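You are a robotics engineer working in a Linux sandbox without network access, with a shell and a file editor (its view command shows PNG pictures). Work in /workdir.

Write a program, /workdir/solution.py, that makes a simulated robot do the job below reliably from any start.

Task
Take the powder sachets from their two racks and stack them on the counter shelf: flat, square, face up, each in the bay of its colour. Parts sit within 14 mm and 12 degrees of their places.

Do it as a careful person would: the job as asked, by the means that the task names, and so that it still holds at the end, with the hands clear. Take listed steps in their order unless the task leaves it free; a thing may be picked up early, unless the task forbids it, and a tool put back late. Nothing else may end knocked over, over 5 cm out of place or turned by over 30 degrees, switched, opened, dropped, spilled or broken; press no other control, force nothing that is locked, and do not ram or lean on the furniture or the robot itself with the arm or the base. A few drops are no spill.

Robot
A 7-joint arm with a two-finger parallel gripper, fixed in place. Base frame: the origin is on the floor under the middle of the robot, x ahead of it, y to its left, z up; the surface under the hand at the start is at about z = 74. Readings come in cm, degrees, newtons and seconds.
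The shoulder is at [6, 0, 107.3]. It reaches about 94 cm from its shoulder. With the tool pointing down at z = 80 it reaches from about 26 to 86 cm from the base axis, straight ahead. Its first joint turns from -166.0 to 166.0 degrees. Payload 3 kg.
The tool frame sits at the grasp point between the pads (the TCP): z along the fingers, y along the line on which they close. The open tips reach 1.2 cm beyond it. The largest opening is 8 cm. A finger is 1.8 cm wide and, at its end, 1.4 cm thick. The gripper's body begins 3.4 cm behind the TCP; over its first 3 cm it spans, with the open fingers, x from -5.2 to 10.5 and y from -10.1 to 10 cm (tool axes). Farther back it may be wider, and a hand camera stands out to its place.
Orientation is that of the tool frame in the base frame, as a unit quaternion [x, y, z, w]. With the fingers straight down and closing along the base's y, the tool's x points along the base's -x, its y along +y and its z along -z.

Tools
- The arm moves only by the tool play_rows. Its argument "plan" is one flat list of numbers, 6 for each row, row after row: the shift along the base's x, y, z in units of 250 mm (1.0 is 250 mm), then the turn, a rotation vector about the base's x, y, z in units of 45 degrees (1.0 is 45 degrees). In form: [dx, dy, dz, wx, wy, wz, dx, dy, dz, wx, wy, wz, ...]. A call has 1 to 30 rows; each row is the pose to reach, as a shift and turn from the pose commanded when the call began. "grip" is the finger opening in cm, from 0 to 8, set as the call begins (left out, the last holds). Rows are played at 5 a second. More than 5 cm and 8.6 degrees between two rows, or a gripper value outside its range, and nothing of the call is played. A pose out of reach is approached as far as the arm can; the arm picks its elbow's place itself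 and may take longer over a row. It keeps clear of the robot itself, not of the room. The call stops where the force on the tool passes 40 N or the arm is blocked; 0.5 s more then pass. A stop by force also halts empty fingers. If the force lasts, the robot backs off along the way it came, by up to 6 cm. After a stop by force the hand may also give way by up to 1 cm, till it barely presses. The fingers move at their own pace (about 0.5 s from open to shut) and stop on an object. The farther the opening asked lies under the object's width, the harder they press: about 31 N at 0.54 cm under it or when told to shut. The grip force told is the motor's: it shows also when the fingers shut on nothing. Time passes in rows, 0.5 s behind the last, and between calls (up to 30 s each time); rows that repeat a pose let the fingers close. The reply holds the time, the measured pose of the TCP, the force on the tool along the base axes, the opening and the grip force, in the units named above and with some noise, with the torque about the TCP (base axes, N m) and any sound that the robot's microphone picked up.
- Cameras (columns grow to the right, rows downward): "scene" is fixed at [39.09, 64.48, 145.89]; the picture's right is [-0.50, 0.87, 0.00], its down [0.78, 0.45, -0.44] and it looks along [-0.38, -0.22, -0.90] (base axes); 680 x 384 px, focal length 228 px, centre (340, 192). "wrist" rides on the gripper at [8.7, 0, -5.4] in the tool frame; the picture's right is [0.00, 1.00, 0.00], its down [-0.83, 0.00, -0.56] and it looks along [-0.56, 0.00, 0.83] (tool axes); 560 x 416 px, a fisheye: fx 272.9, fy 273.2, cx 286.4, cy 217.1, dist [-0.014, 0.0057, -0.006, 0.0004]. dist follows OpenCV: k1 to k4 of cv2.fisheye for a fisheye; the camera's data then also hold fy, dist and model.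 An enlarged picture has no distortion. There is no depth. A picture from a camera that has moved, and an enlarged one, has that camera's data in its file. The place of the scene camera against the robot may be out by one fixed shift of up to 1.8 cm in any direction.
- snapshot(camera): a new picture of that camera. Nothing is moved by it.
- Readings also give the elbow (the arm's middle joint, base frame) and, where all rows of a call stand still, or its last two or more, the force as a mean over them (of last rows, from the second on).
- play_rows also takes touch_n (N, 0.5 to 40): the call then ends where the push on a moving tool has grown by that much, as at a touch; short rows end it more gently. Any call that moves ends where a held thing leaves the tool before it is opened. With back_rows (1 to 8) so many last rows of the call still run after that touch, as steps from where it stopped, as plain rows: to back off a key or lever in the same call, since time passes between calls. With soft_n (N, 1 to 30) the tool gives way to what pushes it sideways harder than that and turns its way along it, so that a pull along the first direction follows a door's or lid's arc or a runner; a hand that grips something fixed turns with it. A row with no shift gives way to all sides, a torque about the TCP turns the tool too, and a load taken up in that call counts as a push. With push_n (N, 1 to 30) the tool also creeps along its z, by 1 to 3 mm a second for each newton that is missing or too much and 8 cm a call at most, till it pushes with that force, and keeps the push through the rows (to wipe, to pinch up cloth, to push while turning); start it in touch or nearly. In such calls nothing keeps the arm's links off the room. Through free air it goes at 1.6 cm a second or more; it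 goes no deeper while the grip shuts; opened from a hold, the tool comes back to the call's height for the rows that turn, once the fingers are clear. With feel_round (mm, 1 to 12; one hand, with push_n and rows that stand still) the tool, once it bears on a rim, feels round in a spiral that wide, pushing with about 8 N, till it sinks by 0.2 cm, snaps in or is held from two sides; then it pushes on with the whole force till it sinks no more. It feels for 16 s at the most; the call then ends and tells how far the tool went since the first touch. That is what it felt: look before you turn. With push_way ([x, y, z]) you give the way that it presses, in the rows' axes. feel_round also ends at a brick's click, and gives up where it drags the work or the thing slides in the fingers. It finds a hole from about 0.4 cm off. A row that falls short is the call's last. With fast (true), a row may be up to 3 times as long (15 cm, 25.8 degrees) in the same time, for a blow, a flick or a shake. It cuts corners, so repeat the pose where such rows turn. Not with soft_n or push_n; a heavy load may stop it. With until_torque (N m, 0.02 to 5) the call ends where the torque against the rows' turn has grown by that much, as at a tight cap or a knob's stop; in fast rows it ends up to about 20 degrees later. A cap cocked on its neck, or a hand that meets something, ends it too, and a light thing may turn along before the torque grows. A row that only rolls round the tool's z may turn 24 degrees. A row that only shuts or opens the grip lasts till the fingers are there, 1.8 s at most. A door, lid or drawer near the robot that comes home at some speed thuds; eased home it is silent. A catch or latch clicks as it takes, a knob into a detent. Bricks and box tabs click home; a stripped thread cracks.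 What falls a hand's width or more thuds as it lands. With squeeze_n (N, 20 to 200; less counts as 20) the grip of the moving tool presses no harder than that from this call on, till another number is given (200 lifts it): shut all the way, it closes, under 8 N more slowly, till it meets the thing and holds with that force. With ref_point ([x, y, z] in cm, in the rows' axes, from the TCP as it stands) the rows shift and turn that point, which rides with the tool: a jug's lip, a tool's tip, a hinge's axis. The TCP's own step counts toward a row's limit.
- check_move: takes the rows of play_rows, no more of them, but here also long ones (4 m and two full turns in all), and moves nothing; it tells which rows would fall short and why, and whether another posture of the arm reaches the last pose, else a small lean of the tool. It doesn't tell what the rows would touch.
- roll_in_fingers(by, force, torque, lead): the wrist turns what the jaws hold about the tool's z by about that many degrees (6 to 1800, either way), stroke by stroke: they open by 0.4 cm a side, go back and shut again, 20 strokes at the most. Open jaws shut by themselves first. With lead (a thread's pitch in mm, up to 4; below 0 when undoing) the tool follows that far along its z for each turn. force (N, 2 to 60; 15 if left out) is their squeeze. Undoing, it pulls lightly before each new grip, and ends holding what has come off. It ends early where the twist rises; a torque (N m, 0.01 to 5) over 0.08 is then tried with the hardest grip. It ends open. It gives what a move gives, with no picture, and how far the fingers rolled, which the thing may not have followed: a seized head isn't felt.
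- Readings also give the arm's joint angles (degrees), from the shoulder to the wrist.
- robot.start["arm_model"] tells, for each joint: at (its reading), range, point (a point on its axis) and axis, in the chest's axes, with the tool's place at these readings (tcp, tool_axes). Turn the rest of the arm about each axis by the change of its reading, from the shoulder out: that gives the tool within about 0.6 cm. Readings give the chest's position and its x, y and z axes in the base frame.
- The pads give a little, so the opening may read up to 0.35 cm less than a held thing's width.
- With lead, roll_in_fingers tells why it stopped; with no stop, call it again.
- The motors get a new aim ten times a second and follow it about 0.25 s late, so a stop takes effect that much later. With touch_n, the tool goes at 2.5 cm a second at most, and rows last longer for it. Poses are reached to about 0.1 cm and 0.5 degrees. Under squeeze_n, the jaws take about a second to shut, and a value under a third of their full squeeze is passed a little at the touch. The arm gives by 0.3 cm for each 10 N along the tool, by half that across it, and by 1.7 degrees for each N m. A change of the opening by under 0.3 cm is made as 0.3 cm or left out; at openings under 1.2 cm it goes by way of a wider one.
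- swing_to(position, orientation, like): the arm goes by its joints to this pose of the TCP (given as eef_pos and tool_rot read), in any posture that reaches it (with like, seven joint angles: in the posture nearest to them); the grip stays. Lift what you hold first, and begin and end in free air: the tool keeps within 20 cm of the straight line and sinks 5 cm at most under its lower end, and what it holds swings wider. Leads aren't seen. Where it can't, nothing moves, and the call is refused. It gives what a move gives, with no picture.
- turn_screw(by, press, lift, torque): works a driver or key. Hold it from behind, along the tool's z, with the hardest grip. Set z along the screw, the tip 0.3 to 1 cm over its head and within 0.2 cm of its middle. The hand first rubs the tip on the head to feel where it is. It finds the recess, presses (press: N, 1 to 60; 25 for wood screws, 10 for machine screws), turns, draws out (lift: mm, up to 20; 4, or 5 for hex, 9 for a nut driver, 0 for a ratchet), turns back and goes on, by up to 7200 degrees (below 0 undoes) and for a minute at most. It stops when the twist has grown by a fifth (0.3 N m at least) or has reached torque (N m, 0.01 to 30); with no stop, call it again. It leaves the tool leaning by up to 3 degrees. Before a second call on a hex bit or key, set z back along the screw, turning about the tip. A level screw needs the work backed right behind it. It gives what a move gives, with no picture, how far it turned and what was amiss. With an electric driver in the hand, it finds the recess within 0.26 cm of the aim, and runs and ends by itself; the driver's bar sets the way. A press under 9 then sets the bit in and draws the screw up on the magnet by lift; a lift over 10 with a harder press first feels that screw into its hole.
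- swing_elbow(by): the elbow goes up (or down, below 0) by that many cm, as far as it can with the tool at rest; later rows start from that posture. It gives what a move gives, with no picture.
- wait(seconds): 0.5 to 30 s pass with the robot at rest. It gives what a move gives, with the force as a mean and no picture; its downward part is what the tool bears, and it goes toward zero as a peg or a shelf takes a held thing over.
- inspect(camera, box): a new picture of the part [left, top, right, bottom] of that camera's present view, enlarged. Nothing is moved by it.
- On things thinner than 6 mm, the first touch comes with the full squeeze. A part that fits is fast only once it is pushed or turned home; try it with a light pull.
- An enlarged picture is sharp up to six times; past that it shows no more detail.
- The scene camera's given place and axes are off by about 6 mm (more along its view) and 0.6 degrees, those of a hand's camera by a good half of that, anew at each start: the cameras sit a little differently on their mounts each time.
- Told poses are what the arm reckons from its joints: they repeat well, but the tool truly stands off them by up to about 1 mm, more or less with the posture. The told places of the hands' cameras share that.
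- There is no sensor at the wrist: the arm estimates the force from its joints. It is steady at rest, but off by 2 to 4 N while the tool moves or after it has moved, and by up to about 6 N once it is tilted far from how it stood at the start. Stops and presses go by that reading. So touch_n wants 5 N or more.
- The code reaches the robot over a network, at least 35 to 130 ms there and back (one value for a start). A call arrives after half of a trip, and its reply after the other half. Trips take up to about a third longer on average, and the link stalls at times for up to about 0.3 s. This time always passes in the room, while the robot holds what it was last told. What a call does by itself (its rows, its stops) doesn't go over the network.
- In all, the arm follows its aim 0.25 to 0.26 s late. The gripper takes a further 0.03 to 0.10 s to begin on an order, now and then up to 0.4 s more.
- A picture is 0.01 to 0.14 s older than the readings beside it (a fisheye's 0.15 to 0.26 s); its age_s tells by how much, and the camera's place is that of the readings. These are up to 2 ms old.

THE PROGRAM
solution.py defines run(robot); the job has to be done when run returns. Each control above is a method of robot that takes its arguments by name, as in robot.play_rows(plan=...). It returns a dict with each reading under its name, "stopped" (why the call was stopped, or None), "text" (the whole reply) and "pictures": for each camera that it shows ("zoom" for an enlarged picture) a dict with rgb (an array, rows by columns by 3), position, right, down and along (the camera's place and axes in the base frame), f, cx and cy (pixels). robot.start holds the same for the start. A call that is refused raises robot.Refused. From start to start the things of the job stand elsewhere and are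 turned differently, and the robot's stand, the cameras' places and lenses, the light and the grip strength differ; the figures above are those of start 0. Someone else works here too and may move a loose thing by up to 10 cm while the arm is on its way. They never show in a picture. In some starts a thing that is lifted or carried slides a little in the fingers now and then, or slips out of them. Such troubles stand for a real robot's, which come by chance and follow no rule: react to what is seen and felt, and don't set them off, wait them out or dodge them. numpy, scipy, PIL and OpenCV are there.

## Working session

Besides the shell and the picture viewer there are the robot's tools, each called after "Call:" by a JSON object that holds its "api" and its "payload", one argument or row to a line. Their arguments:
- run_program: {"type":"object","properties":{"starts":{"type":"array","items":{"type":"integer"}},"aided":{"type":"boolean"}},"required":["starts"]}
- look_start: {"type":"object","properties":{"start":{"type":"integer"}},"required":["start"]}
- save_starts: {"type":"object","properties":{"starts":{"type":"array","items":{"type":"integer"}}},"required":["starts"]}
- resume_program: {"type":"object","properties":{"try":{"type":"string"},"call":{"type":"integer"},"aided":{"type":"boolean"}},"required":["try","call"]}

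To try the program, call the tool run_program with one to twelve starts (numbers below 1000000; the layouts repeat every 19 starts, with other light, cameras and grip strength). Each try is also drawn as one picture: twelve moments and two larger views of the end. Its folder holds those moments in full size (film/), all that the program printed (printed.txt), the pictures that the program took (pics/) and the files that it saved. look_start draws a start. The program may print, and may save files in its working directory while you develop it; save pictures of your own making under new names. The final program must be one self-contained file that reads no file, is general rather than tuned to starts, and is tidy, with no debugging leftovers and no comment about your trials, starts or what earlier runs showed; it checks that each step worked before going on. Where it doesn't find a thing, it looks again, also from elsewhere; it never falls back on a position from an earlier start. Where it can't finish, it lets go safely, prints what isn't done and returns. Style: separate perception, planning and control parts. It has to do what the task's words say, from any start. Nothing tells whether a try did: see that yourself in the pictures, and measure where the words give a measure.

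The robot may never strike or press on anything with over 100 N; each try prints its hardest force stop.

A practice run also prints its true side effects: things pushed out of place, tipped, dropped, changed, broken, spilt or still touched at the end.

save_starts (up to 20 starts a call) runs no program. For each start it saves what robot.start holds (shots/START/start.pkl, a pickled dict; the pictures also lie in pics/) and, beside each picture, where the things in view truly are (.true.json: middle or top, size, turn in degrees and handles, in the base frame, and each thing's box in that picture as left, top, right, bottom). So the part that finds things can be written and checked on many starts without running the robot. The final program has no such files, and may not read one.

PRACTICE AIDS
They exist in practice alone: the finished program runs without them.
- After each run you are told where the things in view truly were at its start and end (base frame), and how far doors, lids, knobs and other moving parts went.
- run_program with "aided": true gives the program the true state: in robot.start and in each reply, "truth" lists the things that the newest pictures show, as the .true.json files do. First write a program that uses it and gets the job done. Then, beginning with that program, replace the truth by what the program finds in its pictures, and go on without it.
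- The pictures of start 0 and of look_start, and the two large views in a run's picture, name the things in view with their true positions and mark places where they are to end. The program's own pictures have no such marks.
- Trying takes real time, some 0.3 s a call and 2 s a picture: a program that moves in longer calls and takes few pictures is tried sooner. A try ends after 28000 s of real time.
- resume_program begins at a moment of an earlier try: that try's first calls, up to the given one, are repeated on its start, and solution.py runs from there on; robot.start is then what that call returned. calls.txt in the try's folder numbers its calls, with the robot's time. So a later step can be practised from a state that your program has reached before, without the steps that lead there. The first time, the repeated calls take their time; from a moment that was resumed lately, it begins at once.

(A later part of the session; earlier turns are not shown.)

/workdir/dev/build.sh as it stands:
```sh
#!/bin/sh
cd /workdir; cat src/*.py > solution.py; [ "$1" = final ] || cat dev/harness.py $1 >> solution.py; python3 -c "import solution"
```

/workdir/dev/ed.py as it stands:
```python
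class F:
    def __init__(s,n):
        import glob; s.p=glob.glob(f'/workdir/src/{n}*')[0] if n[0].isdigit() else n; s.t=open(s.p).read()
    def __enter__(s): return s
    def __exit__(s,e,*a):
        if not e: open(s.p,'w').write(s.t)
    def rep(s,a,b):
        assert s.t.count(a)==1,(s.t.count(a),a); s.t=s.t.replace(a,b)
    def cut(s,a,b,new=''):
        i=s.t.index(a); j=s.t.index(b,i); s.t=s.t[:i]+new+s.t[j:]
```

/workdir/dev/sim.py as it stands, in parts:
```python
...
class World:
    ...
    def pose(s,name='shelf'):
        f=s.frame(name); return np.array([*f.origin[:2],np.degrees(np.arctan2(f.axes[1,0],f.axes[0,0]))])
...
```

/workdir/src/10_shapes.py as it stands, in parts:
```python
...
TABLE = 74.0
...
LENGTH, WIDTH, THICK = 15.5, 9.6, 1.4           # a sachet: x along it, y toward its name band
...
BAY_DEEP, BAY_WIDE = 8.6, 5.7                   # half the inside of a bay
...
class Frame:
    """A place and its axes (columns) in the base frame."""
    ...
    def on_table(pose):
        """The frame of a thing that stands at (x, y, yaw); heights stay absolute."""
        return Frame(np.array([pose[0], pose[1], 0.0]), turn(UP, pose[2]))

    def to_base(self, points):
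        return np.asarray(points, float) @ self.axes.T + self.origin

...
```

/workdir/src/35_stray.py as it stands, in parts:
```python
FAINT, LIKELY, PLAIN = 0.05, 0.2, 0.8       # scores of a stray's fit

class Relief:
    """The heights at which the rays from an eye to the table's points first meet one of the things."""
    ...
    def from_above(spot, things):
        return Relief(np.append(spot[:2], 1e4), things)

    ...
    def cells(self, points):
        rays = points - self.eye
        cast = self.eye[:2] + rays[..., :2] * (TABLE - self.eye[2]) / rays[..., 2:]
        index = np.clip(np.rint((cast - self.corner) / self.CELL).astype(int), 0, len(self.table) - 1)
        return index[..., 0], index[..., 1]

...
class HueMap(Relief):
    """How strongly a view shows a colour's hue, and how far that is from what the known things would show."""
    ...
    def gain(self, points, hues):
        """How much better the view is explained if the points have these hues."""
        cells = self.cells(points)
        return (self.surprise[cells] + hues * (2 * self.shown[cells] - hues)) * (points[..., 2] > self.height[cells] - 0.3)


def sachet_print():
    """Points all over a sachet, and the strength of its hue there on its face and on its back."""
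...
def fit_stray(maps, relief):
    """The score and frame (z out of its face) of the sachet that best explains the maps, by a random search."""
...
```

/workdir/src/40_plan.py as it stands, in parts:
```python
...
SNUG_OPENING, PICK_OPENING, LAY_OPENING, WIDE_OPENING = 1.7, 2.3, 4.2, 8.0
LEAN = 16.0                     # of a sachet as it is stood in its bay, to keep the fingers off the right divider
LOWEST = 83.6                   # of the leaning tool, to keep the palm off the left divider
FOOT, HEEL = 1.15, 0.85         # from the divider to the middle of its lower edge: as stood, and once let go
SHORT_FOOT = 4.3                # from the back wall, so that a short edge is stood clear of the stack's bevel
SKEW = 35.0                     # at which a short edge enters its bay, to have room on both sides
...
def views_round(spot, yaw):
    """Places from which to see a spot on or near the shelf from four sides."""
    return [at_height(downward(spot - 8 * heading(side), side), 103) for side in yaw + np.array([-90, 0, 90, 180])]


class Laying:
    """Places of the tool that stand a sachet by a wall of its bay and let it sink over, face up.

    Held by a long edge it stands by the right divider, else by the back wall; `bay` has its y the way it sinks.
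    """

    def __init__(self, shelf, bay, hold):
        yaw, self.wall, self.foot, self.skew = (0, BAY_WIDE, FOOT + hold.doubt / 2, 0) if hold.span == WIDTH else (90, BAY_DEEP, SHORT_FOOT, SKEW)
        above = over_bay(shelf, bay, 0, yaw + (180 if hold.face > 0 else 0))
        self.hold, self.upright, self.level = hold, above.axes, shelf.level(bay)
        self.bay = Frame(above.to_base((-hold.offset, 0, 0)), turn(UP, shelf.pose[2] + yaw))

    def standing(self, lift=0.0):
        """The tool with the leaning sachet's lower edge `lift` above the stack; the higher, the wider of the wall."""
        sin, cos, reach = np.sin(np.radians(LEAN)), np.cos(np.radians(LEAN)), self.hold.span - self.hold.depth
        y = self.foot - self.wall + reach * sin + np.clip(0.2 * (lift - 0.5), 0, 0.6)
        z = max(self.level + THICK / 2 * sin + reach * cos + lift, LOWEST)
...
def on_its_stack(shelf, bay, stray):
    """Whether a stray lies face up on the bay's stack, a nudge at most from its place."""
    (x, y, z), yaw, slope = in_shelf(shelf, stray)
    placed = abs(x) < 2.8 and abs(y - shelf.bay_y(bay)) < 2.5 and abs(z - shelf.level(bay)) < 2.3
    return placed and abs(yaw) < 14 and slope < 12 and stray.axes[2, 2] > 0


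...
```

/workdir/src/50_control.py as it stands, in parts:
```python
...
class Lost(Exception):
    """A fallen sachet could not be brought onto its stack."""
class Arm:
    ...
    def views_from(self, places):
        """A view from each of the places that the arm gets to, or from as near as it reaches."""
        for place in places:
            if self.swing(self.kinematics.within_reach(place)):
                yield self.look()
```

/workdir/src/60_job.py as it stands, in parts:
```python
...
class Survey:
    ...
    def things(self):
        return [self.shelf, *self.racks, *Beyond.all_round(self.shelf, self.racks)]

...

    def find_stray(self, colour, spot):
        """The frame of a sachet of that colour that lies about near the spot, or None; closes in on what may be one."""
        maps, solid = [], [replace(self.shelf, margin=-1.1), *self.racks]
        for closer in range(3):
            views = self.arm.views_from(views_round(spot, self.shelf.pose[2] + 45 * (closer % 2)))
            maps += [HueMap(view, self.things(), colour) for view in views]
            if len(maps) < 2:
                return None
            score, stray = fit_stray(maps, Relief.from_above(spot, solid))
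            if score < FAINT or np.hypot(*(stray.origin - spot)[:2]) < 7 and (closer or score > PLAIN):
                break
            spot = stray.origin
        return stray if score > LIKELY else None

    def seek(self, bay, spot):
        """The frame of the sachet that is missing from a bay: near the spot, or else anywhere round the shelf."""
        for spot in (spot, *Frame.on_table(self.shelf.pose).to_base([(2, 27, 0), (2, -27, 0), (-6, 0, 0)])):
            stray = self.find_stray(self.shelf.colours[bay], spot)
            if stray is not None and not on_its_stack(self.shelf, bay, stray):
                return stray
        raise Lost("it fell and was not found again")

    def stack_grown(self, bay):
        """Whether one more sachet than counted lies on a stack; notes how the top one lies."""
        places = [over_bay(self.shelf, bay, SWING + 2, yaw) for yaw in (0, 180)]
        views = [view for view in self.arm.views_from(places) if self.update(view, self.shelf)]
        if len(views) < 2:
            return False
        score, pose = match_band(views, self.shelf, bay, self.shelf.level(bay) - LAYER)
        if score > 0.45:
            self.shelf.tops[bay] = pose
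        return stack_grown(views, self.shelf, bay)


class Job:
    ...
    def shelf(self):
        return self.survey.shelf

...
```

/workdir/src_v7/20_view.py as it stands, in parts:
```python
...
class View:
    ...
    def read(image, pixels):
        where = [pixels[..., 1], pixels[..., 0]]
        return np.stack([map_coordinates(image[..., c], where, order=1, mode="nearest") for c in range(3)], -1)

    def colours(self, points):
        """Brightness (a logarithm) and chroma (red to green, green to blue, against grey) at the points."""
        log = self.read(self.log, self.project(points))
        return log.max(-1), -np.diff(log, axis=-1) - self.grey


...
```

```bash
cd /workdir; cat dev/harness.py 2>/dev/null | head -120; cat dev/x5.py; cat dev/res.sh; cat dev/last.sh
```

```text
# ---- development harness ----
import pickle, time, traceback
np.set_printoptions(precision=2, suppress=True, linewidth=200)
def LOG(*a):
    with open('out.txt', 'a') as f: print(*[round(float(x), 3) if isinstance(x, (float, np.floating)) else x for x in a], file=f)
class Spy:
    KNOWN = ('time','eef_pos','tool_rot','force','torque','finger_gap','grip_force','joint angles','elbow','chest position','chest axes',"joints allow a turn about the tool's z of", 'mean force')
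    def __init__(s, r):
        s.r = r; s.start = r.start; s.Refused = r.Refused; s.n = 0; s.last = r.start; s.pics = []; s.seen = []; s.job = None
        s.truth(r.start)
    def truth(s, o):
        for t in o.get('truth', []):
            c = np.array(t['centre']); key = np.r_[c, t.get('tilt', 0) / 10]
            if s.n and s.last['grip_force'] > 8 and 'sachet' in t['name'] and c[2] > 88:
                LOG('      H', s.job.arm.tool.to_local(c), t.get('tilt'), round(t['foot_top_z'][1] - t['foot_top_z'][0], 1))
            elif all(np.abs(key - k).max() > 0.35 for k in s.seen):
                s.seen.append(key)
                if s.n > 12 and (abs(c[2] - 79.3) > .15 or 'sachet' not in t['name']): LOG('      T', t['name'][-12:], t['centre'], t['yaw'], t.get('tilt'), t.get('foot_top_z'))
    def __getattr__(s, name):
        def call(**kw):
            try: o = getattr(s.r, name)(**kw)
            except s.r.Refused as e:
                LOG('   !! REFUSED', name, e); raise
            s.n += 1
            if 'eef_pos' in o:
                s.last = o
                ex = [l[:110] for l in o['text'].split('\n') if l.split(':')[0] not in s.KNOWN and l != o['stopped']]
                if len(kw.get('plan', [])) != 6 or ex or o['stopped']:
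                    LOG(f'   #{s.n}', name[:5], o['time'], o['eef_pos'], 'F', o['force'], 'g', o['finger_gap'], o['grip_force'], 'q', [round(x) for x in o['joint angles']], (o['stopped'] or '')[:70], *ex)
            else:
                p = {k: dict(v, rgb=cv2.imencode('.png', np.asarray(v['rgb'], np.uint8))[1]) for k, v in o['pictures'].items()}
                j = s.job
                rec = dict(n=s.n, pictures=p, truth=o.get('truth'), state={k: s.last[k] for k in ('eef_pos', 'tool_rot', 'finger_gap', 'time')}, mount=j.arm.mount,
                           shelf=j.shelf and dict(vars(j.shelf)), racks=[dict(pose=r.pose, slots=[x and (x.colour, x.facing) for x in r.slots]) for r in j.survey.racks])
                with open('log.pkl', 'ab') as f: pickle.dump(rec, f)
                LOG(f'   #{s.n} pic')
                s.truth(o)
            return o
        return call
def spy_on(name, say, owner=None):
    f = getattr(owner, name) if owner else globals()[name]
    def g(*a, **k):
        r = f(*a, **k); w = say(r, *a)
        if w: LOG(name, *w)
        return r
    setattr(owner, name, g) if owner else globals().__setitem__(name, g)
spy_on('best_fit', lambda r, v, t, *a: (t, r[0], r[1], r[1] - t.pose))
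spy_on('calibrate', lambda r, v, t: (t.pose, *r, len(v)))
spy_on('match_band', lambda r, v, s, b, l: (b, s.counts[b], l, *r))
spy_on('judge_slots', lambda r, R: (''.join('-' if not x else '?' if x is UNREAD else x.colour[0].upper() if x.facing < 0 else x.colour[0] for x in r), len(R)))
#spy_on('posture', lambda r, k, g: ('!! NONE', g.origin) if r is None else (), Kinematics)
def sl(p): return Frame.on_table(JOB[0].shelf.pose).to_local(p).round(1)
JOB = []
spy_on('fit_stray', lambda r, m, _: (len(m), r[0], r[1].origin, *in_shelf(JOB[0].shelf, r[1]), 'up' if r[1].axes[2, 2] > 0 else 'down'))
spy_on('plan_pinch', lambda r, *a: (r.hold, r.opening, r.cost, 'z', r.place.axes[:, 2] @ Frame.on_table(JOB[0].shelf.pose).axes, sl(r.place.origin)) if r else ('none',))
spy_on('plan_scoop', lambda r, *a: (r.hold, r.side, r.lean, sl(r.pushing[0].origin), sl(r.raising[0].origin)) if r else ('none',))
spy_on('plan_push', lambda r, *a: (sl(r[0].origin), sl(r[-1].origin)) if r else ('none',))
spy_on('in_slot', lambda r, *a: r)
spy_on('stack_grown', lambda r, *a: (r,))
def _init(s, m):
    Exception.__init__(s, m); LOG('!! SETBACK', m)
Setback.__init__ = Lost.__init__ = _init
spy_on('plan_draw_back', lambda r, s: r and (s.shoved,))
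_Job, _run = Job, run
class Job(_Job):
    def __init__(s, robot):
        super().__init__(robot); robot.job = s; JOB.append(s)
    def transfer(s, rack, slot, bay):
        LOG('== transfer', rack, slot, bay, s.shelf.counts, 'drawn', rack.drawn); return super().transfer(rack, slot, bay)
    def tip_over(s, laying):
        LOG('stood', s.arm.tool.origin[2] - laying.standing().origin[2]); return super().tip_over(laying)
def run(robot):
    t = time.process_time(); spy = Spy(robot)
    _run(spy)
    LOG('cpu', time.process_time() - t)
# drops on the way, then the rescue
import random
class Arm(Arm):
    left = 1e9; armed = False; dropped = False
    def move(arm, *goals, **o):
        if not (o.get('fast') and arm.armed): return super().move(*goals, **o)
        arm.armed = False; path = [arm.tool]
        for goal in goals:
            last = path[-1]; n = int(max(np.linalg.norm(goal.origin - last.origin) / 5, np.linalg.norm(last.turn_to(goal)) / 20)) + 1
            path += [last.toward(goal, (k + 1) / n) for k in range(n)]
        if arm.left >= len(path) - 1:
            arm.left -= len(path) - 1; return super().move(*goals, **o)
        k = int(arm.left); arm.left = arm.rnd.uniform(0, GAP); arm.dropped = True; o.update(step=5.5, spin=21)
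        super().move(*path[1:k + 1], **o)
        at = sl(arm.tool.origin); yaw = np.degrees(np.arctan2(arm.tool.axes[1, 0], arm.tool.axes[0, 0])) - JOB[0].shelf.pose[2]
        super().move(*path[k + 1:], grip=1.7, **o); arm.grip(2.3)
        LOG('DROP', JOB[0].now, JOB[0].shelf.counts, f'{k}/{len(path) - 1}', at, 'yaw', round(wrap(2 * yaw) / 2), 'call', arm.robot.n)
        return False
GAP = 50
class Job(Job):
    drops = 0; bad = set()
    def transfer(s, rack, slot, bay):
        if s.drops >= 7 or bay in s.bad: return
        s.now = s.shelf.colours[bay]; s.arm.armed = min(s.shelf.counts) > 0; s.arm.dropped = False
        try: super().transfer(rack, slot, bay)
        except (Setback, Lost) as e:
            s.bad.add(bay); LOG('RESULT FAIL', e); s.drops += 1; raise
        if s.arm.dropped: s.drops += 1; LOG('RESULT ok')
    def work(s):
        s.arm.rnd = random.Random(SEED + s.arm.state['eef_pos'][0] + s.arm.state['eef_pos'][1]); s.arm.left = s.arm.rnd.uniform(0, GAP)
        s.survey.find_shelf()
        for side in (1, -1): s.survey.find_rack(side)
        for bay in (0, 2, 1): s.fill(bay, most=1)
        for bay in range(3): s.fill(bay)
        s.survey.racks = []
SEED = 0
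#!/bin/sh
# rescue digest
for d in /workdir/runs/$1_start${2:-*}; do echo "== $d"; awk '/^DROP/{on=1} /^RESULT/{print; on=0} on' $d/out.txt | grep -E '^(DROP|RESULT|fit_stray|plan_|stack_grown|!!)|   !!|stopped' | grep -v 'plan_.* none' | sed -E 's/^fit_stray [0-9] ([-0-9.]+) \[[^]]*\]/  fit \1/; s/np.float64//g; s/(\.[0-9])[0-9]+/\1/g; s/Hold\(face=/(/; s/ +/ /g; s/ #([0-9]+) .* q \[.*\] (stopped.*)/ #\1 \2/' | cut -c1-${3:-130}; done
#!/bin/sh
cd /workdir; d=$(ls -d runs/*_start* | tail -1); grep -E '^TT|stopped|!!|fit_stray|plan_|in_slot' $d/out.txt | grep -v 'plan_.* none' | sed -E "s, stopped in row.*, STOP,; s,achet ,,g; s/np.float64//g; s/(\.[0-9][0-9])[0-9]+/\1/g; s/Hold\(face=/(/; s/^fit_stray ([0-9]+) ([-0-9.]+) \[[^]]*\]/fit \1 \2/; s/ +/ /g" | cut -c1-${1:-170}; cat $d/printed.txt
```

```bash
cd /workdir; python3 - <<'E'
import glob,re,numpy as np
ys=[];
for d in sorted(glob.glob('runs/021_start*')+glob.glob('runs/056_start*')):
    L=open(d+'/out.txt').read().split('\n')
    for i,l in enumerate(L):
        if l.startswith('match_band'):
            n=[float(x) for x in re.findall(r'-?\d+\.?\d*(?:e-?\d+)?',l)]
            if len(n)>=7 and n[3]>0.55 and abs(n[2]-(74.8+1.45*(n[1]-1)))<0.05: ys.append((n[1],n[4],n[5],n[6],d[5:8]=='056'))
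ys=np.array(ys); print(len(ys))
for k in (0,1):
  for c in range(1,7):
    s=ys[(ys[:,0]==c)&(ys[:,4]==k)]
    if len(s): print(k,c,len(s),'y',np.percentile(s[:,2],(0,10,50,90,100)).round(2),'x',np.percentile(s[:,1],(0,50,100)).round(2))
E
cat /tmp/H; cat /tmp/own; grep -n "foot slid\|^stood" runs/056_start8/out.txt | head -30
```

```text
330
0 1 33 y [-0.7  -0.7  -0.6  -0.4   0.08] x [-0.5  -0.08  0.7 ]
0 2 33 y [-0.8  -0.8  -0.8  -0.5  -0.18] x [-0.7   0.2   0.82]
0 3 36 y [-0.8 -0.8 -0.8 -0.7  0.7] x [-0.7  -0.05  0.5 ]
0 4 34 y [-0.9  -0.9  -0.8  -0.4   0.32] x [0.1  0.8  1.02]
0 5 34 y [-0.9  -0.8  -0.7  -0.53  0.31] x [-0.5  0.2  0.7]
0 6 60 y [-0.9  -0.8  -0.7  -0.27  0.3 ] x [-0.58  0.12  0.6 ]
1 1 28 y [-0.7  -0.7  -0.6  -0.5  -0.48] x [-0.5  -0.1   0.61]
1 2 22 y [-0.9  -0.81 -0.8  -0.5   0.79] x [-0.8  -0.24  0.52]
1 3 19 y [-0.8  -0.8  -0.8  -0.51  0.2 ] x [-2.38  0.    0.2 ]
1 4 10 y [-0.8  -0.8  -0.74 -0.43 -0.2 ] x [-1.79 -0.14  1.02]
1 5 7 y [-0.8  -0.8  -0.8  -0.21  0.38] x [-0.6  0.2  0.6]
1 6 14 y [-0.8  -0.77 -0.6  -0.36  0.49] x [-0.7  -0.1   0.71]
[2,11,21,31,32,37,38,42,43,45,46,48,49,54,57,58,59,64,73,77,80,82,85,86,90,92,94,4,8,66]
[1, 2, 5, 28, 38, 39, 40, 42, 43, 44, 45, 67, 70, 77, 78, 79, 80, 86, 91]54:stood 0.02
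80:stood -0.06
106:stood -0.02
132:stood 0.461
158:stood 0.431
183:stood 0.531
525:stood 0.461
561:stood 0.451
587:stood 0.471
675:stood 0.501
```

```bash
cd /workdir; cp -r src src_v8; python3 - <<'E'
exec(open('dev/ed.py').read())
with F('40') as f:
    f.rep('''    Held by a long edge it stands by the right divider, else by the back wall; `bay` has its y the way it sinks.
    """

    def __init__(self, shelf, bay, hold):
        yaw, self.wall, self.foot, self.skew = (0, BAY_WIDE, FOOT + hold.doubt / 2, 0) if hold.span == WIDTH else (90, BAY_DEEP, SHORT_FOOT, SKEW)
''','''    Held by a long edge it stands by the right divider, or by the left one if the stack leaves a gap on the right;
    held by a short edge, by the back wall.  `bay` has its y the way it sinks.
    """

    def __init__(self, shelf, bay, hold):
        if hold.span == WIDTH:
            yaw = 180 if shelf.tops[bay][1] > 0.2 else 0
            self.wall, self.foot, self.skew = BAY_WIDE, FOOT + hold.doubt / 2, 0
        else:
            yaw, self.wall, self.foot, self.skew = 90, BAY_DEEP, SHORT_FOOT, SKEW
''')
    f.rep("to keep the fingers off the right divider","to keep the fingers off the near divider")
    f.rep("to keep the palm off the left divider","to keep the palm off the far divider")
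E
cat > dev/p2.py <<'E'
import os
E=lambda k,d: float(os.environ.get(k,d))
def explained(maps, relief, props, centres, axes):
    local, face, back = sachet_print()
    points = centres[:, None] + local @ axes.swapaxes(1, 2)
    clearance = relief.clearance(points) - 0.4 * THICK * axes[:, 2:, 2] ** 8
    loft = centres[:, 2] - props[relief.cells(centres)]
    score = 1.2 * clearance.clip(-1, 0).mean(1) - 0.2 * ((clearance.min(1) - 1.5).clip(0) + (loft - 1.5).clip(0))
    for hue_map in maps:
        rays = hue_map.eye - centres
        facing = (rays * axes[:, :, 2]).sum(1) / rays[:, 2]
        area = (np.abs(facing) + 0.05) * ((hue_map.eye[2] - TABLE) / rays[:, 2]) ** 2
        if E('PIX',0): area = area * (rays[:,2]/np.linalg.norm(rays,axis=1)*1.15)**E('PIX',0)
        surface = points + (0.25 * THICK * np.sign(facing)[:, None] * axes[:, :, 2])[:, None]
        score += area * hue_map.gain(surface, np.where(facing[:, None] > 0, face, back)).mean(1)
    return score
E
dev/build.sh; export OMP_NUM_THREADS=1 OPENBLAS_NUM_THREADS=1; for P in 0 3; do echo PIX $P; PIX=$P python3 dev/v4.py 1 dev/p2.py "[97,98,99,100,101]"; done
```

```text
PIX 0
97 58:8 p | 0.11 ok0.4 | 0.00 e38.1 [ 4 -41 86] 8 | T [-1 -3 80] 62
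98 58:8 p | 0.84 e6.2 [ 1 -5 86] 66 | 0.76 e2.2 [ 0 -4 82] 68 | T [-1 -3 80] 62
99 58:8 p | 0.12 ok0.6 | 0.15 ok0.6 | T [-1 -4 79] 73
100 58:8 p | 0.96 e4.4 [ 0 -3 84] 72 | 0.85 e2.4 [ 0 -4 82] 75 | T [-1 -4 79] 73
101 58:8 p | 0.43 ok0.6 | 0.92 ok0.4 | T [-2 -3 83] 71
good 5 of 10 [0.11 0.11 0.12 0.15]
PIX 3
97 58:8 p | 0.09 ok0.3 | 0.00 e39.9 [ 0 -43 85] 27 | T [-1 -3 80] 62
98 58:8 p | 0.21 e4.0 [-1 -2 84] 63 | 0.27 ok0.5 | T [-1 -3 80] 62
99 58:8 p | 0.11 ok0.6 | 0.13 ok0.2 | T [-1 -4 79] 73
100 58:8 p | 0.24 e4.5 [ 0 -3 84] 72 | 0.27 ok0.4 | T [-1 -4 79] 73
101 58:8 p | 0.40 ok0.6 | 0.84 ok0.5 | T [-2 -3 83] 71
good 7 of 10 [0.09 0.1  0.12 0.27]
```

```bash
cd /workdir; export OMP_NUM_THREADS=1 OPENBLAS_NUM_THREADS=1; for P in 0 3; do echo PIX $P; time PIX=$P timeout 280 python3 dev/v4.py 1 dev/p2.py "$(cat /tmp/H)" | cut -c1-170; cp /tmp/v4.pkl /tmp/v4_H$P.pkl; done
```

```text
PIX 0
21 45:6 o | 0.00 e44.6 [14 -5 85] 41 | 0.00 e35.2 [10 4 79] 83 | 0.02 e79.8 [ 0 -47 80] 43 | T [-12 32 79] 90
31 45:7 g | 0.86 e4.1 [14 8 79] 44 | T [-18 17 75] 0 [17 7 76] 13
32 45:8 o | 0.06 e16.8 [ -2 -46 82] 85 | 0.45 ok0.2 | 1.00 ok0.3 | 1.54 ok0.3 | T [ -5 -30 83] 64
37 46:11 g | 0.10 e2.3 [ 3 31 86] 48 | 1.02 e1.8 [ 3 32 86] 50 | 3.18 ok0.4 | T [ 3 33 84] 36
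46 46:13 o | 1.40 e0.8 [ 1 37 86] 27 | 3.09 ok0.2 | T [ 1 36 85] 0
48 46:14 o | 0.16 e4.9 [ 7 37 85] 72 | 0.00 e34.6 [30 14 75] 3 | 0.43 ok0.7 | 0.55 ok0.7 | T [ 3 34 84] 90
49 46:14 p | 0.88 e3.4 [ 0 32 85] 52 | 2.89 ok0.2 | T [ 1 32 82] 32 [ 3 35 82] 32
54 46:3 g | 0.00 e9.5 [11 24 84] 53 | 0.22 e2.7 [ 9 31 86] 90 | 0.61 ok0.2 | T [-20 10 75] 0 [ 9 34 84] 90
57 46:4 o | 0.33 e4.7 [ -2 -25 85] 82 | 1.00 ok0.4 | T [ -2 -29 83] 61
58 46:4 o | 0.00 e68.3 [29 26 75] 6 | 0.07 e47.2 [-1 17 79] 89 | 0.01 e17.5 [ -4 -45 78] 55 | 0.00 e49.8 [29 -1 75] 3 | T [-11 -29 79] 90
59 46:4 p | 0.24 e0.9 [-1 20 79] 76 | 0.08 ok0.4 | 0.01 ok0.9 | 0.01 e25.8 [ 10 -43 85] 10 | T [-1 21 79] 90 [-11 -29 79] 90
64 46:9 o | 1.01 e3.0 [-14 41 84] 34 | T [-12 41 83] 39
80 56:11 g | 0.13 ok0.8 | 0.00 e51.4 [29 34 81] 68 | 0.00 e41.7 [ -7 -50 75] 8 | 0.33 ok0.6 | T [ 6 -11 82] 70
82 56:14 o | 0.24 e1.3 [-3 34 85] 76 | 0.38 ok0.2 | 0.71 ok0.2 | T [-3 35 84] 69
85 56:14 g | 0.00 e52.4 [ 3 30 86] 28 | 0.00 e53.8 [23 28 78] 38 | 0.00 e33.3 [26 2 75] 4 | 0.00 e33.6 [ 35 -29 75] 2 | T [ 3 -22 79] 90
90 56:5 p | 0.00 e68.0 [ 5 -41 85] 52 | 0.00 e35.0 [-27 47 75] 2 | 0.00 e50.8 [ 29 -16 75] 2 | 0.00 e29.4 [22 5 75] 3 | T [ 2 27 79] 90
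92 56:8 o | 0.19 ok0.9 | 0.00 e57.7 [26 30 75] 2 | 0.34 ok0.6 | 0.67 ok0.5 | T [ 6 -24 79] 68
94 56:8 g | 0.00 e13.7 [-23 -41 81] 42 | 0.00 e61.5 [36 27 75] 5 | 0.00 e58.0 [ 43 -16 75] 3 | 0.28 ok0.6 | T [-19  0 75] 0 [-11 -35 84] 90
8 45:1 g | 0.06 e25.5 [ 5 -13 85] 30 | 0.55 ok0.7 | 0.69 ok0.6 | 0.00 e47.1 [ 26 -20 84] 89 | T [-17  3 75] 0 [-15  1 77] 6 [ 0 29 79] 90
66 46:9 g | 0.00 e23.8 [ 3 30 86] 16 | 0.00 e16.5 [ 4 41 83] 41 | 0.00 e80.7 [-21 -51 75] 6 | 0.00 e87.3 [ 42 -22 75] 3 | T [-10 48 78] 24 [-40 -27  1] 0
good 38 of 80 [0.01 0.1  0.24 0.4 ]
PIX 3
2 45:0 p | 0.00 e42.6 [ 14 -41 83] 50 | 0.19 ok0.3 | 0.33 ok0.4 | 0.39 ok0.4 | T [ 6 1 83] 71
21 45:6 o | 0.00 e50.4 [ -2 -17 84] 30 | 0.00 e54.7 [ -1 -22 86] 39 | 0.00 e79.1 [ 0 -46 82] 82 | T [-12 32 79] 90
31 45:7 g | 0.96 e4.0 [14 8 79] 44 | T [-18 17 75] 0 [17 7 76] 13
32 45:8 o | 0.01 e15.3 [ 0 -44 82] 69 | 0.39 ok0.2 | 0.79 ok0.3 | 1.37 ok0.2 | T [ -5 -30 83] 64
37 46:11 g | 0.01 e9.0 [11 29 86] 29 | 0.56 e2.6 [ 3 31 86] 79 | 3.02 ok0.4 | T [ 3 33 84] 36
49 46:14 p | 0.22 e5.2 [ 2 28 85] 48 | 2.51 ok0.3 | T [ 1 32 82] 32 [ 3 35 82] 32
54 46:3 g | 0.00 e21.0 [-11 26 86] 50 | 0.07 e2.4 [ 9 31 85] 89 | 0.56 ok0.5 | T [-20 10 75] 0 [ 9 34 84] 90
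57 46:4 o | 0.07 e6.5 [ 0 -24 85] 79 | 0.89 ok0.4 | T [ -2 -29 83] 61
58 46:4 o | 0.00 e45.2 [23 -1 75] 5 | 0.06 e47.6 [ 1 17 80] 90 | 0.00 e30.8 [-38 -45 75] 4 | 0.08 e47.2 [ 1 16 80] 85 | T [-11 -29 79] 90
59 46:4 p | 0.15 e0.9 [-1 20 79] 69 | 0.00 e35.5 [25 -3 75] 1 | -0.01 e27.7 [10 -5 78] 84 | 0.00 e25.4 [ 9 -43 86] 7 | T [-1 21 79] 90 [-11 -29 79] 90
73 56:1 g | 0.02 e26.8 [ 4 -14 85] 62 | 0.40 ok0.7 | 0.03 e26.0 [ 4 -13 86] 60 | 0.63 ok0.5 | T [ 6 12 82] 72
80 56:11 g | 0.12 ok0.6 | 0.00 e59.7 [29 43 80] 84 | 0.17 ok1.2 | 0.28 ok0.8 | T [ 6 -11 82] 70
85 56:14 g | 0.00 e52.1 [ 3 30 86] 24 | 0.00 e53.0 [23 27 77] 17 | 0.00 e39.6 [ 42 -25 75] 3 | 0.00 e35.3 [ 5 -57 75] 1 | T [ 3 -22 79] 90
90 56:5 p | 0.00 e68.1 [-18 -38 83] 46 | 0.00 e25.3 [26 34 75] 4 | 0.00 e68.9 [ 27 -37 75] 1 | 0.00 e33.3 [25 3 75] 8 | T [ 2 27 79] 90
92 56:8 o | 0.07 ok0.8 | 0.00 e55.1 [27 27 75] 5 | 0.22 ok0.5 | 0.44 ok0.4 | T [ 6 -24 79] 68
94 56:8 g | 0.00 e22.9 [ -8 -55 75] 5 | 0.00 e57.6 [31 29 75] 3 | 0.00 e58.0 [ 44 -20 75] 5 | 0.00 e43.2 [ 29 -24 75] 6 | T [-19  0 75] 0 [-11 -35 84] 90
8 45:1 g | 0.01 e24.9 [ 4 -11 86] 29 | 0.38 ok0.6 | 0.56 ok0.7 | 0.00 e48.0 [ -2 -44 84] 40 | T [-17  3 75] 0 [-15  1 77] 6 [ 0 29 79] 90
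66 46:9 g | 0.00 e71.9 [ 26 -14 75] 0 | 0.00 e14.7 [ 3 45 84] 51 | 0.00 e82.4 [-15 -52 75] 3 | 0.00 e85.4 [ 38 -22 75] 2 | T [-10 48 78] 24 [-40 -27  1] 0
good 38 of 80 [0.05 0.11 0.19 0.35]
real	3m19.054s
user	6m7.846s
sys	0m17.942s

real	3m7.109s
user	5m44.171s
sys	0m16.305s
```

```bash
cd /workdir; python3 - <<'E'
exec(open('dev/ed.py').read())
with F('35') as f:
    f.rep("FAINT, LIKELY, PLAIN = 0.05, 0.2, 0.8       # scores of a stray's fit","FAINT, WEAK, LIKELY, PLAIN = 0.04, 0.1, 0.25, 0.8       # scores of a stray's fit")
    f.rep('''        facing = (rays * axes[:, :, 2]).sum(1) / rays[:, 2]
        area = (np.abs(facing) + 0.05) * ((hue_map.eye[2] - TABLE) / rays[:, 2]) ** 2
''','''        distance = np.linalg.norm(rays, axis=1)
        facing = (rays * axes[:, :, 2]).sum(1) / distance
        area = (np.abs(facing) + 0.045) * (42.5 / distance) ** 2
''')
with F('60') as f:
    f.cut("    def find_stray(self, colour, spot):","    def stack_grown(self, bay):",'''    def find_stray(self, colour, spot):
        """The score and frame of a sachet of that colour that may lie about near the spot; closes in on it."""
        maps, solid = [], [replace(self.shelf, margin=-1.1), *self.racks]
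        for closer in range(3):
            views = self.arm.views_from(views_round(spot, self.shelf.pose[2] + 45 * (closer % 2)))
            maps += [HueMap(view, self.things(), colour) for view in views]
            if len(maps) < 2:
                return 0.0, None
            score, stray = fit_stray(maps, Relief.from_above(spot, solid))
            if score < FAINT or np.hypot(*(stray.origin - spot)[:2]) < 7 and (closer or score > PLAIN):
                break
            spot = stray.origin
        return score, stray

    def seek(self, bay, spot):
        """The frame of the sachet that is missing from a bay: near the spot, or else anywhere round the shelf."""
        best, found = WEAK, None
        for spot in (spot, *Frame.on_table(self.shelf.pose).to_base([(2, 27, 0), (2, -27, 0), (-6, 0, 0)])):
            score, stray = self.find_stray(self.shelf.colours[bay], spot)
            if score > best and not on_its_stack(self.shelf, bay, stray):
                best, found = score, stray
            if best > LIKELY:
                break
        if found is None:
            raise Lost("it fell and was not found again")
        return found

''')
E
cat dev/y11.py; cat dev/mkres.py; cat dev/ed.py; grep -n "DROP\|RESULT\|plan_scoop\|^stood" runs/056_start8/out.txt | cut -c1-140
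```

```text
class Job(Job):
    def lift_stray(s, hold):
        T(s, 'raised'); r = super().lift_stray(hold); T(s, 'lifted'); return r
    def tip_over(s, laying):
        T(s, 'stood'); super().tip_over(laying); T(s, 'tipped')
def experiment(job):
    job.perform('d', job.make_good, job.shelf.colours.index(COLOUR)); T(job, f'{job.setbacks}')
# usage: mkres.py RUN_startS CALL body.py  -> builds solution.py that restores the survey state as of that call
exec(open('/workdir/dev/lib.py').read())
import subprocess
run,call,body=sys.argv[1],int(sys.argv[2]),sys.argv[3]
D=load(f'/workdir/runs/{run}/log.pkl'); r=D[max(n for n in D if n<=call)]
s=int(run.split('start')[1]); import os
st=pickle.load(open(f'/workdir/shots/{s if os.path.exists(f"/workdir/shots/{s}") else s%19}/start.pkl','rb'))
nxt=D[min([n for n in D if n>call] or [max(D)])]
L=lambda x:np.asarray(x).tolist()
txt=f'''
MODEL = {dict(arm_model=st['arm_model'], **{'chest position':st['chest position']})!r}
def restore(robot):
    robot.start = dict(robot.start, **MODEL); robot.n = {call}
    job = Job(robot); job.arm.mount = np.array({L(r['mount'])})
    job.survey.shelf = Shelf(np.array({L(r['shelf']['pose'])}), {r['shelf']['colours']}, {nxt['shelf']['counts']})
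    job.survey.racks = [Rack(np.array(p), 1 - 2 * i, [y and Sachet(*y) for y in sl_]) for i, (p, sl_) in enumerate({[(L(x['pose']),x['slots']) for x in nxt['racks']]})]
    return job
def T(job, tag='', cam='scene'):
    o = job.arm.robot.r.snapshot(camera=cam); F = Frame.on_table(job.shelf.pose); out = []
    job.arm.robot.n += 1
    cv2.imwrite(f't{{job.arm.robot.n}}.png', np.asarray(o['pictures'][cam]['rgb'], np.uint8)[:, :, ::-1])
    for t in o.get('truth', []):
        c = F.to_local(t['centre'])
        if (c[0] < -10 or c[2] > 81 or 5 < t.get("tilt", 0) < 85) and 'rack' not in t['name'] and ('sachet' in t['name'] or 'shelf' in t['name']): out.append(f"{{t['name'][-5:]}} {{c.round(2)}} y{{wrap(t['yaw']-job.shelf.pose[2]-90):.0f}} t{{t.get('tilt')}} {{t.get('foot_top_z')}}")
    LOG('TT', tag, sl(job.arm.tool.origin), 'F', (np.array(job.arm.state['force']) @ F.axes).round(1), ' | '.join(out))
def run(robot):
    experiment(restore(Spy(robot)))
'''
open('/tmp/res_head.py','w').write(txt+open(body).read())
subprocess.run(['/workdir/dev/build.sh','/tmp/res_head.py'])
class F:
    def __init__(s,n):
        import glob; s.p=glob.glob(f'/workdir/src/{n}*')[0] if n[0].isdigit() else n; s.t=open(s.p).read()
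    def __enter__(s): return s
    def __exit__(s,e,*a):
        if not e: open(s.p,'w').write(s.t)
    def rep(s,a,b):
        assert s.t.count(a)==1,(s.t.count(a),a); s.t=s.t.replace(a,b)
    def cut(s,a,b,new=''):
        i=s.t.index(a); j=s.t.index(b,i); s.t=s.t[:i]+new+s.t[j:]
54:stood 0.02
80:stood -0.06
106:stood -0.02
132:stood 0.461
158:stood 0.431
183:stood 0.531
205:DROP orange [4, 1, 1] 7/22 [  2.6 -24.4  94.2] yaw 10 call 162
525:stood 0.461
544:RESULT ok
561:stood 0.451
587:stood 0.471
610:DROP purple [6, 2, 1] 10/13 [ 2.5  7.4 94.2] yaw 0 call 581
640:plan_scoop none
658:RESULT FAIL it fell and lies where the fingers can't get at it
675:stood 0.501
698:DROP green [6, 2, 2] 1/20 [-11.9 -34.4  94.3] yaw -85 call 651
779:RESULT FAIL it fell and was not found again
```

```bash
cd /workdir; (cat dev/y11.py; echo "COLOUR='purple'") > /tmp/b.py; python3 dev/mkres.py 056_start8 584 /tmp/b.py; tail -3 solution.py
```

```text
def experiment(job):
    job.perform('d', job.make_good, job.shelf.colours.index(COLOUR)); T(job, f'{job.setbacks}')
COLOUR='purple'
```

Call:
{"api": "resume_program", "payload": {
  "try": "056_start8",
  "call": 584,
  "aided": true
}}

```text
start 8: the program ran to its end; ended at 1285 s after 59 calls; force stops 0; side effects: none; picture: runs/059_start8/film.png
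truly, at the start (base frame, cm): washing powder sachet middle [4.6, 53.6, 79.3], turned 0.0 degrees; washing powder sachet middle [7.3, 55.9, 79.3], turned 0.0 degrees; washing powder sachet middle [9.9, 58.2, 79.3], turned 0.0 degrees; washing powder sachet middle [12.6, 60.4, 79.3], turned 0.0 degrees; washing powder sachet middle [15.3, 62.7, 79.3], turned 0.0 degrees; washing powder sachet middle [17.9, 65.0, 79.3], turned 0.0 degrees; washing powder sachet middle [20.6, 67.3, 79.3], turned 0.0 degrees; washing powder sachet middle [23.2, 69.5, 79.3], turned 0.0 degrees; washing powder sachet middle [25.9, 71.8, 79.3], turned 0.0 degrees; washing powder sachet middle [54.1, 2.5, 79.3], turned 0.0 degrees; washing powder sachet middle [56.4, 5.2, 79.3], turned 0.0 degrees; washing powder sachet middle [58.6, 7.9, 79.3], turned 0.0 degrees; washing powder sachet middle [60.8, 10.6, 79.3], turned 0.0 degrees; washing powder sachet middle [63.0, 13.4, 79.3], turned 0.0 degrees; washing powder sachet middle [65.3, 16.1, 79.3], turned 0.0 degrees; washing powder sachet middle [67.5, 18.8, 79.3], turned 0.0 degrees
truly, at the end (base frame, cm): washing powder sachet middle [32.7, 47.3, 78.4], turned -45.0 degrees; washing powder sachet middle [41.6, 38.9, 78.4], turned 135.0 degrees; washing powder sachet middle [10.0, 58.2, 79.3], turned -106.0 degrees; washing powder sachet middle [40.6, 39.3, 77.0], turned -45.0 degrees; washing powder sachet middle [17.9, 65.0, 79.3], turned -106.0 degrees; washing powder sachet middle [23.3, 69.6, 79.3], turned -107.0 degrees; washing powder sachet middle [54.2, 2.5, 79.3], turned 81.0 degrees; washing powder sachet middle [33.0, 47.5, 82.8], turned -45.0 degrees; washing powder sachet middle [58.7, 7.9, 79.3], turned 81.0 degrees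; washing powder sachet middle [32.8, 47.3, 81.3], turned -45.0 degrees; washing powder sachet middle [63.1, 13.3, 79.3], turned 81.0 degrees; washing powder sachet middle [65.6, 15.8, 79.3], turned 81.0 degrees; washing powder sachet middle [49.8, 30.6, 75.5], turned -45.0 degrees; washing powder sachet middle [70.1, 21.2, 79.3], turned 81.0 degrees; washing powder sachet middle [33.3, 48.0, 79.9], turned -45.0 degrees; counter shelf middle [40.8, 39.3, 79.5], turned -45.0 degrees
```

```bash
cd /workdir; dev/last.sh
```

```text
fit 4 0.90 [-18.68 -0.48 74.62] 20.13 0.30 down
fit 8 2.31 [-18.69 -0.38 74.58] 19.45 0.11 down
plan_pinch ((1.0), span=9.6, depth=1.2, offset=(-4.91), doubt=1.0) 7.42 10.21 z [ 0.19 -0.54 -0.82] [-24.2 0.5 74.6]
TT raised [-24.2 0.5 74.6] F [-0.8 -0.1 1.8] [-18.81 -0.42 74.7 ] y20 t180 [74.0, 75.4] | [-16.7 -35.43 79.3 ] y-54 t90 [74.5, 84.1] | [ 0.24 11.34 82.8 ] y180 t0 [82.0, 
TT lifted [-21.8 0.9 98.9] F [-0.4 -0.8 -0.6] [-17.32 2.48 97. ] y-92 t90 [92.2, 101.9] | [-16.7 -35.43 79.3 ] y-54 t90 [74.5, 84.1] | [ 0.24 11.34 82.8 ] y180 t0 [82.0, 
TT stood [ 4.9 -1.7 85.4] F [-0.4 -1.3 0.5] [ 0.13 -2.08 83.6 ] y3 t74 [78.7, 88.5] | [-16.76 -35.46 79.3 ] y-54 t90 [74.5, 84.1] | [ 0.25 11.28 82.8 ] y180 t0 [82.0, 83.
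TT tipped [ 4.9 1.3 83.5] F [-0.5 -1.2 -0.1] [-16.76 -35.46 79.3 ] y-54 t90 [74.5, 84.1] | [ 0.25 11.28 82.8 ] y180 t0 [82.0, 83.5] | [-0.03 11.28 81.3 ] y180 t0 [80.6, 8
TT {} [ -0.1 0. 101.4] F [-0.6 -1.1 -0.1] [-16.75 -35.42 79.3 ] y-54 t90 [74.5, 84.1] | [ 0.21 11.34 82.8 ] y180 t0 [82.0, 83.5] | [-0.07 11.34 81.3 ] y180 t0 [80.6, 82.0
```

```bash
cd /workdir; grep -E "match_band|stack_grown|^stood" runs/059_start8/out.txt | cut -c1-150; echo; grep -E "match_band|stack_grown|^stood|TT stood" runs/058_start8/out.txt | cut -c1-150 | head; grep -E "match_band" runs/056_start8/out.txt | sed -n 20,40p | cut -c1-150
```

```text
match_band 1 2 76.25 0.836 [-0.1 -0.8  0. ]
match_band 1 2 75.67 0.856 [-0.2 -0.7  0. ]
match_band 1 2 77.12 0.745 [-0.08 -0.8   1.5 ]
stack_grown False
stood -0.568
match_band 1 2 76.25 0.725 [  0.4  -1.2 180. ]
match_band 1 2 75.67 0.725 [  0.2  -1.2 180. ]
match_band 1 2 77.12 0.808 [  0.3  -1.  180. ]
stack_grown True
match_band 1 3 77.7 0.867 [  0.2  -0.9 180. ]
match_band 1 3 80.6 0.506 [  0.4  -0.4 180. ]

match_band 1 2 76.25 0.836 [-0.1 -0.8  0. ]
match_band 1 2 75.67 0.857 [-0.2 -0.7  0. ]
match_band 1 2 77.12 0.745 [-0.08 -0.8   1.5 ]
stack_grown False
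match_band 1 2 76.25 0.832 [-0.1 -0.8  0. ]
match_band 1 2 75.67 0.859 [-0.2 -0.7  0. ]
match_band 1 2 77.12 0.741 [-0.08 -0.8   1.5 ]
stack_grown False
TT stood [ 3.2 -1.9 84.7] F [ 0.1 -0.   0.2] achet [-0.1  -2.17 83.4 ] y-2 t75 [78.5, 88.3] | achet [-16.91 -35.3   79.3 ] y-55 t90 [74.5, 84.1] | ach
stood -0.469
match_band 0 4 80.02 0.623 [ 0.92 -0.88  1.5 ]
match_band 0 4 78.57 0.78 [ 0.7 -0.7  0. ]
match_band 0 4 80.02 0.621 [ 0.9 -0.9  0. ]
match_band 0 4 78.57 0.784 [ 0.7 -0.8  0. ]
match_band 0 4 80.02 0.62 [ 0.8 -0.9  0. ]
match_band 0 4 78.57 0.784 [ 0.1 -0.6  0. ]
match_band 0 4 80.02 0.82 [-0.2 -0.7  0. ]
match_band 0 5 80.6 0.841 [-0.1 -0.8  0. ]
match_band 0 5 83.5 0.464 [ 0.1 -1.1  0. ]
match_band 0 6 82.05 0.781 [ 0.3 -0.6  0. ]
match_band 0 6 84.95 0.582 [-0.1 -0.7  0. ]
match_band 1 2 76.25 0.859 [-0.1 -0.7  0. ]
match_band 1 2 79.15 0.485 [ 0.  -0.8  0. ]
match_band 1 2 75.67 0.867 [-0.2 -0.7  0. ]
match_band 1 2 77.12 0.744 [-0.2 -0.8  0. ]
match_band 0 6 82.05 0.771 [ 0.32 -0.59  1.5 ]
match_band 0 6 84.95 0.6 [ 0.  -0.9  0. ]
match_band 1 2 76.25 0.856 [-0.3 -0.7  0. ]
match_band 1 2 79.15 0.53 [ 2.28 -0.96 -1.5 ]
match_band 2 1 74.8 0.747 [ 0.32 -0.59  1.5 ]
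match_band 2 1 77.7 0.485 [-0.82 -0.88 -1.5 ]
```

```bash
cd /workdir; (cat dev/y11.py; echo "COLOUR='green'; LOW=-0.25") > /tmp/b.py; python3 dev/mkres.py 056_start1 459 /tmp/b.py
```

```text
(no output)
```

Call:
{"api": "resume_program", "payload": {
  "try": "056_start1",
  "call": 459,
  "aided": true
}}

```text
start 1: the program ran to its end; ended at 893 s after 8 calls; force stops 0; side effects: none; picture: runs/060_start1/film.png
truly, at the start (base frame, cm): washing powder sachet middle [0.5, 47.7, 79.3], turned -45.0 degrees; washing powder sachet middle [2.9, 50.3, 79.3], turned -45.0 degrees; washing powder sachet middle [5.3, 52.8, 79.3], turned -45.0 degrees; washing powder sachet middle [7.7, 55.3, 79.3], turned -45.0 degrees; washing powder sachet middle [10.1, 57.8, 79.3], turned -45.0 degrees; washing powder sachet middle [12.6, 60.4, 79.3], turned -45.0 degrees; washing powder sachet middle [15.0, 62.9, 79.3], turned -45.0 degrees; washing powder sachet middle [17.4, 65.4, 79.3], turned -45.0 degrees; washing powder sachet middle [19.8, 67.9, 79.3], turned -45.0 degrees; washing powder sachet middle [53.3, 12.8, 79.3], turned 0.0 degrees; washing powder sachet middle [55.6, 15.4, 79.3], turned 0.0 degrees; washing powder sachet middle [57.9, 18.0, 79.3], turned 0.0 degrees; washing powder sachet middle [60.3, 20.6, 79.3], turned 0.0 degrees; washing powder sachet middle [62.6, 23.2, 79.3], turned 0.0 degrees; washing powder sachet middle [64.9, 25.8, 79.3], turned 0.0 degrees; washing powder sachet middle [67.3, 28.4, 79.3], turned 0.0 degrees
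truly, at the end (base frame, cm): washing powder sachet middle [25.0, 47.1, 78.4], turned -44.0 degrees; washing powder sachet middle [33.9, 39.0, 78.4], turned -44.0 degrees; washing powder sachet middle [5.2, 52.7, 79.3], turned 82.0 degrees; washing powder sachet middle [12.5, 60.3, 79.3], turned 82.0 degrees; washing powder sachet middle [12.7, 34.7, 74.7], turned 139.0 degrees; washing powder sachet middle [41.7, 30.8, 79.9], turned -45.0 degrees; washing powder sachet middle [55.5, 15.3, 79.3], turned 59.0 degrees; washing powder sachet middle [40.8, 31.5, 77.0], turned 135.0 degrees; washing powder sachet middle [60.2, 20.5, 79.3], turned 59.0 degrees; washing powder sachet middle [42.3, 30.7, 78.4], turned -45.0 degrees; washing powder sachet middle [33.7, 38.9, 81.3], turned -45.0 degrees; washing powder sachet middle [42.4, 30.9, 75.5], turned -45.0 degrees; washing powder sachet middle [33.7, 40.0, 79.9], turned -45.0 degrees; washing powder sachet middle [28.5, 18.5, 74.7], turned -21.0 degrees; counter shelf middle [33.3, 39.7, 79.5], turned -45.0 degrees; slotted sachet rack middle [62.5, 23.1, 76.7], turned -42.0 degrees
```

```bash
cd /workdir; dev/last.sh 130; (cat dev/y11.py; echo "COLOUR='green'; LOW=-0.25") > /tmp/b.py; python3 dev/mkres.py 056_start11 572 /tmp/b.py
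```

```text
TT {} [ -0.1 -12.1 101.5] F [-1.2 1.4 0.2] [-10.02 29.16 79.3 ] y-54 t90 [74.5, 84.1] | [-17.7 11.24 74.7 ] y3 t180 [74.0, 75.4] |
```

Call:
{"api": "resume_program", "payload": {
  "try": "056_start11",
  "call": 572,
  "aided": true
}}

```text
start 11: the program ran to its end; ended at 1364 s after 109 calls; force stops 0; side effects: none; picture: runs/061_start11/film.png
truly, at the start (base frame, cm): washing powder sachet middle [25.4, 47.2, 79.3], turned -45.0 degrees; washing powder sachet middle [28.2, 49.3, 79.3], turned -45.0 degrees; washing powder sachet middle [31.0, 51.4, 79.3], turned -45.0 degrees; washing powder sachet middle [33.9, 53.4, 79.3], turned -45.0 degrees; washing powder sachet middle [36.7, 55.5, 79.3], turned -45.0 degrees; washing powder sachet middle [39.5, 57.6, 79.3], turned -45.0 degrees; washing powder sachet middle [42.3, 59.6, 79.3], turned -45.0 degrees; washing powder sachet middle [45.2, 61.7, 79.3], turned -45.0 degrees; washing powder sachet middle [48.0, 63.7, 79.3], turned -45.0 degrees; washing powder sachet middle [71.0, -7.3, 79.3], turned -45.0 degrees; washing powder sachet middle [73.0, -4.4, 79.3], turned -45.0 degrees; washing powder sachet middle [74.9, -1.4, 79.3], turned -45.0 degrees; washing powder sachet middle [76.8, 1.5, 79.3], turned -45.0 degrees; washing powder sachet middle [78.7, 4.4, 79.3], turned -45.0 degrees; washing powder sachet middle [80.6, 7.3, 79.3], turned -45.0 degrees; washing powder sachet middle [82.5, 10.3, 79.3], turned -45.0 degrees
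truly, at the end (base frame, cm): washing powder sachet middle [47.9, 32.0, 78.4], turned -43.0 degrees; washing powder sachet middle [55.8, 25.1, 78.4], turned -43.0 degrees; washing powder sachet middle [30.8, 51.2, 79.3], turned 23.0 degrees; washing powder sachet middle [56.4, 23.9, 76.9], turned 138.0 degrees; washing powder sachet middle [47.5, 31.6, 77.0], turned -43.0 degrees; washing powder sachet middle [69.1, 20.9, 82.7], turned -45.0 degrees; washing powder sachet middle [47.4, 31.8, 75.5], turned -43.0 degrees; washing powder sachet middle [63.2, 13.0, 79.9], turned -44.0 degrees; washing powder sachet middle [55.3, 24.5, 75.5], turned -43.0 degrees; washing powder sachet middle [47.1, 32.9, 82.8], turned -47.0 degrees; washing powder sachet middle [56.4, 23.5, 82.7], turned -43.0 degrees; washing powder sachet middle [47.4, 31.7, 81.3], turned -43.0 degrees; washing powder sachet middle [55.5, 24.7, 81.3], turned -43.0 degrees; washing powder sachet middle [65.2, 15.7, 75.5], turned -42.0 degrees; washing powder sachet middle [56.5, 23.6, 79.8], turned -44.0 degrees; washing powder sachet middle [48.3, 32.8, 79.9], turned -43.0 degrees
```

```bash
cd /workdir; dev/last.sh 130
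```

```text
fit 4 0.96 [ -0.25 -11.81 81.22] -9.21 0.87 down
plan_scoop ((-1.0), span=15.5, depth=2.0, offset=(0.18), doubt=1.5) -1.0 20.0 [ -5.9 -10.9 83. ] [ -2.9 -12. 82.6]
TT raised [ 5. -11.9 92.4] F [-1.1 -0.7 0. ] [ 5.35 -11.15 84.1 ] y2 t118 [76.9, 91.3] | [ 0.42 12.63 82.8 ] y176 t0 [82.0, 83.5] 
!! SETBACK it did not come up
fit 4 0.13 [ 5.92 -11.68 82.58] 9.22 69.73 down
fit 8 0.30 [ 5.85 -11.88 82.43] 3.67 69.56 down
plan_pinch ((1.0), span=15.5, depth=2.0, offset=(0.0), doubt=1.0) 4.0 4.99 z [ 0.35 0.02 -0.94] [ 3.8 -12. 87.8]
TT raised [ 3.8 -12. 87.8] F [-1.1 0.6 0. ] [ 6.08 -11.5 82.4 ] y3 t108 [74.6, 90.2] | [ 0.31 12.67 82.8 ] y176 t0 [82.0, 83.5] | 
TT lifted [ 3.8 -12.1 101.8] F [-0.2 0.4 -0.3] [ 3.81 -11.69 95.9 ] y1 t90 [88.0, 103.8] | [ 0.31 12.67 82.8 ] y176 t0 [82.0, 83.5
TT stood [ 0.6 -12. 93.4] F [-0.7 0.3 2.2] [ 2.35 -12.25 87.7 ] y180 t74 [79.9, 95.5] | [ 0.07 12.74 82.8 ] y176 t0 [82.0, 83.5] |
TT tipped [ -3.6 -12.1 89.6] F [-0. -3.8 5.3] [ 3.94 -11.32 81.7 ] y178 t54 [74.4, 88.9] | [ 0.07 12.74 82.8 ] y176 t0 [82.0, 83.5
!! SETBACK the top slies askew or too far forward
TT {'d': Setback('the top slies askew or too far forward')} [ -0. -12. 101.5] F [-0.9 0.7 1.3] [ 6.35 -11.64 82.7 ] y178 t73 [74.6
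```

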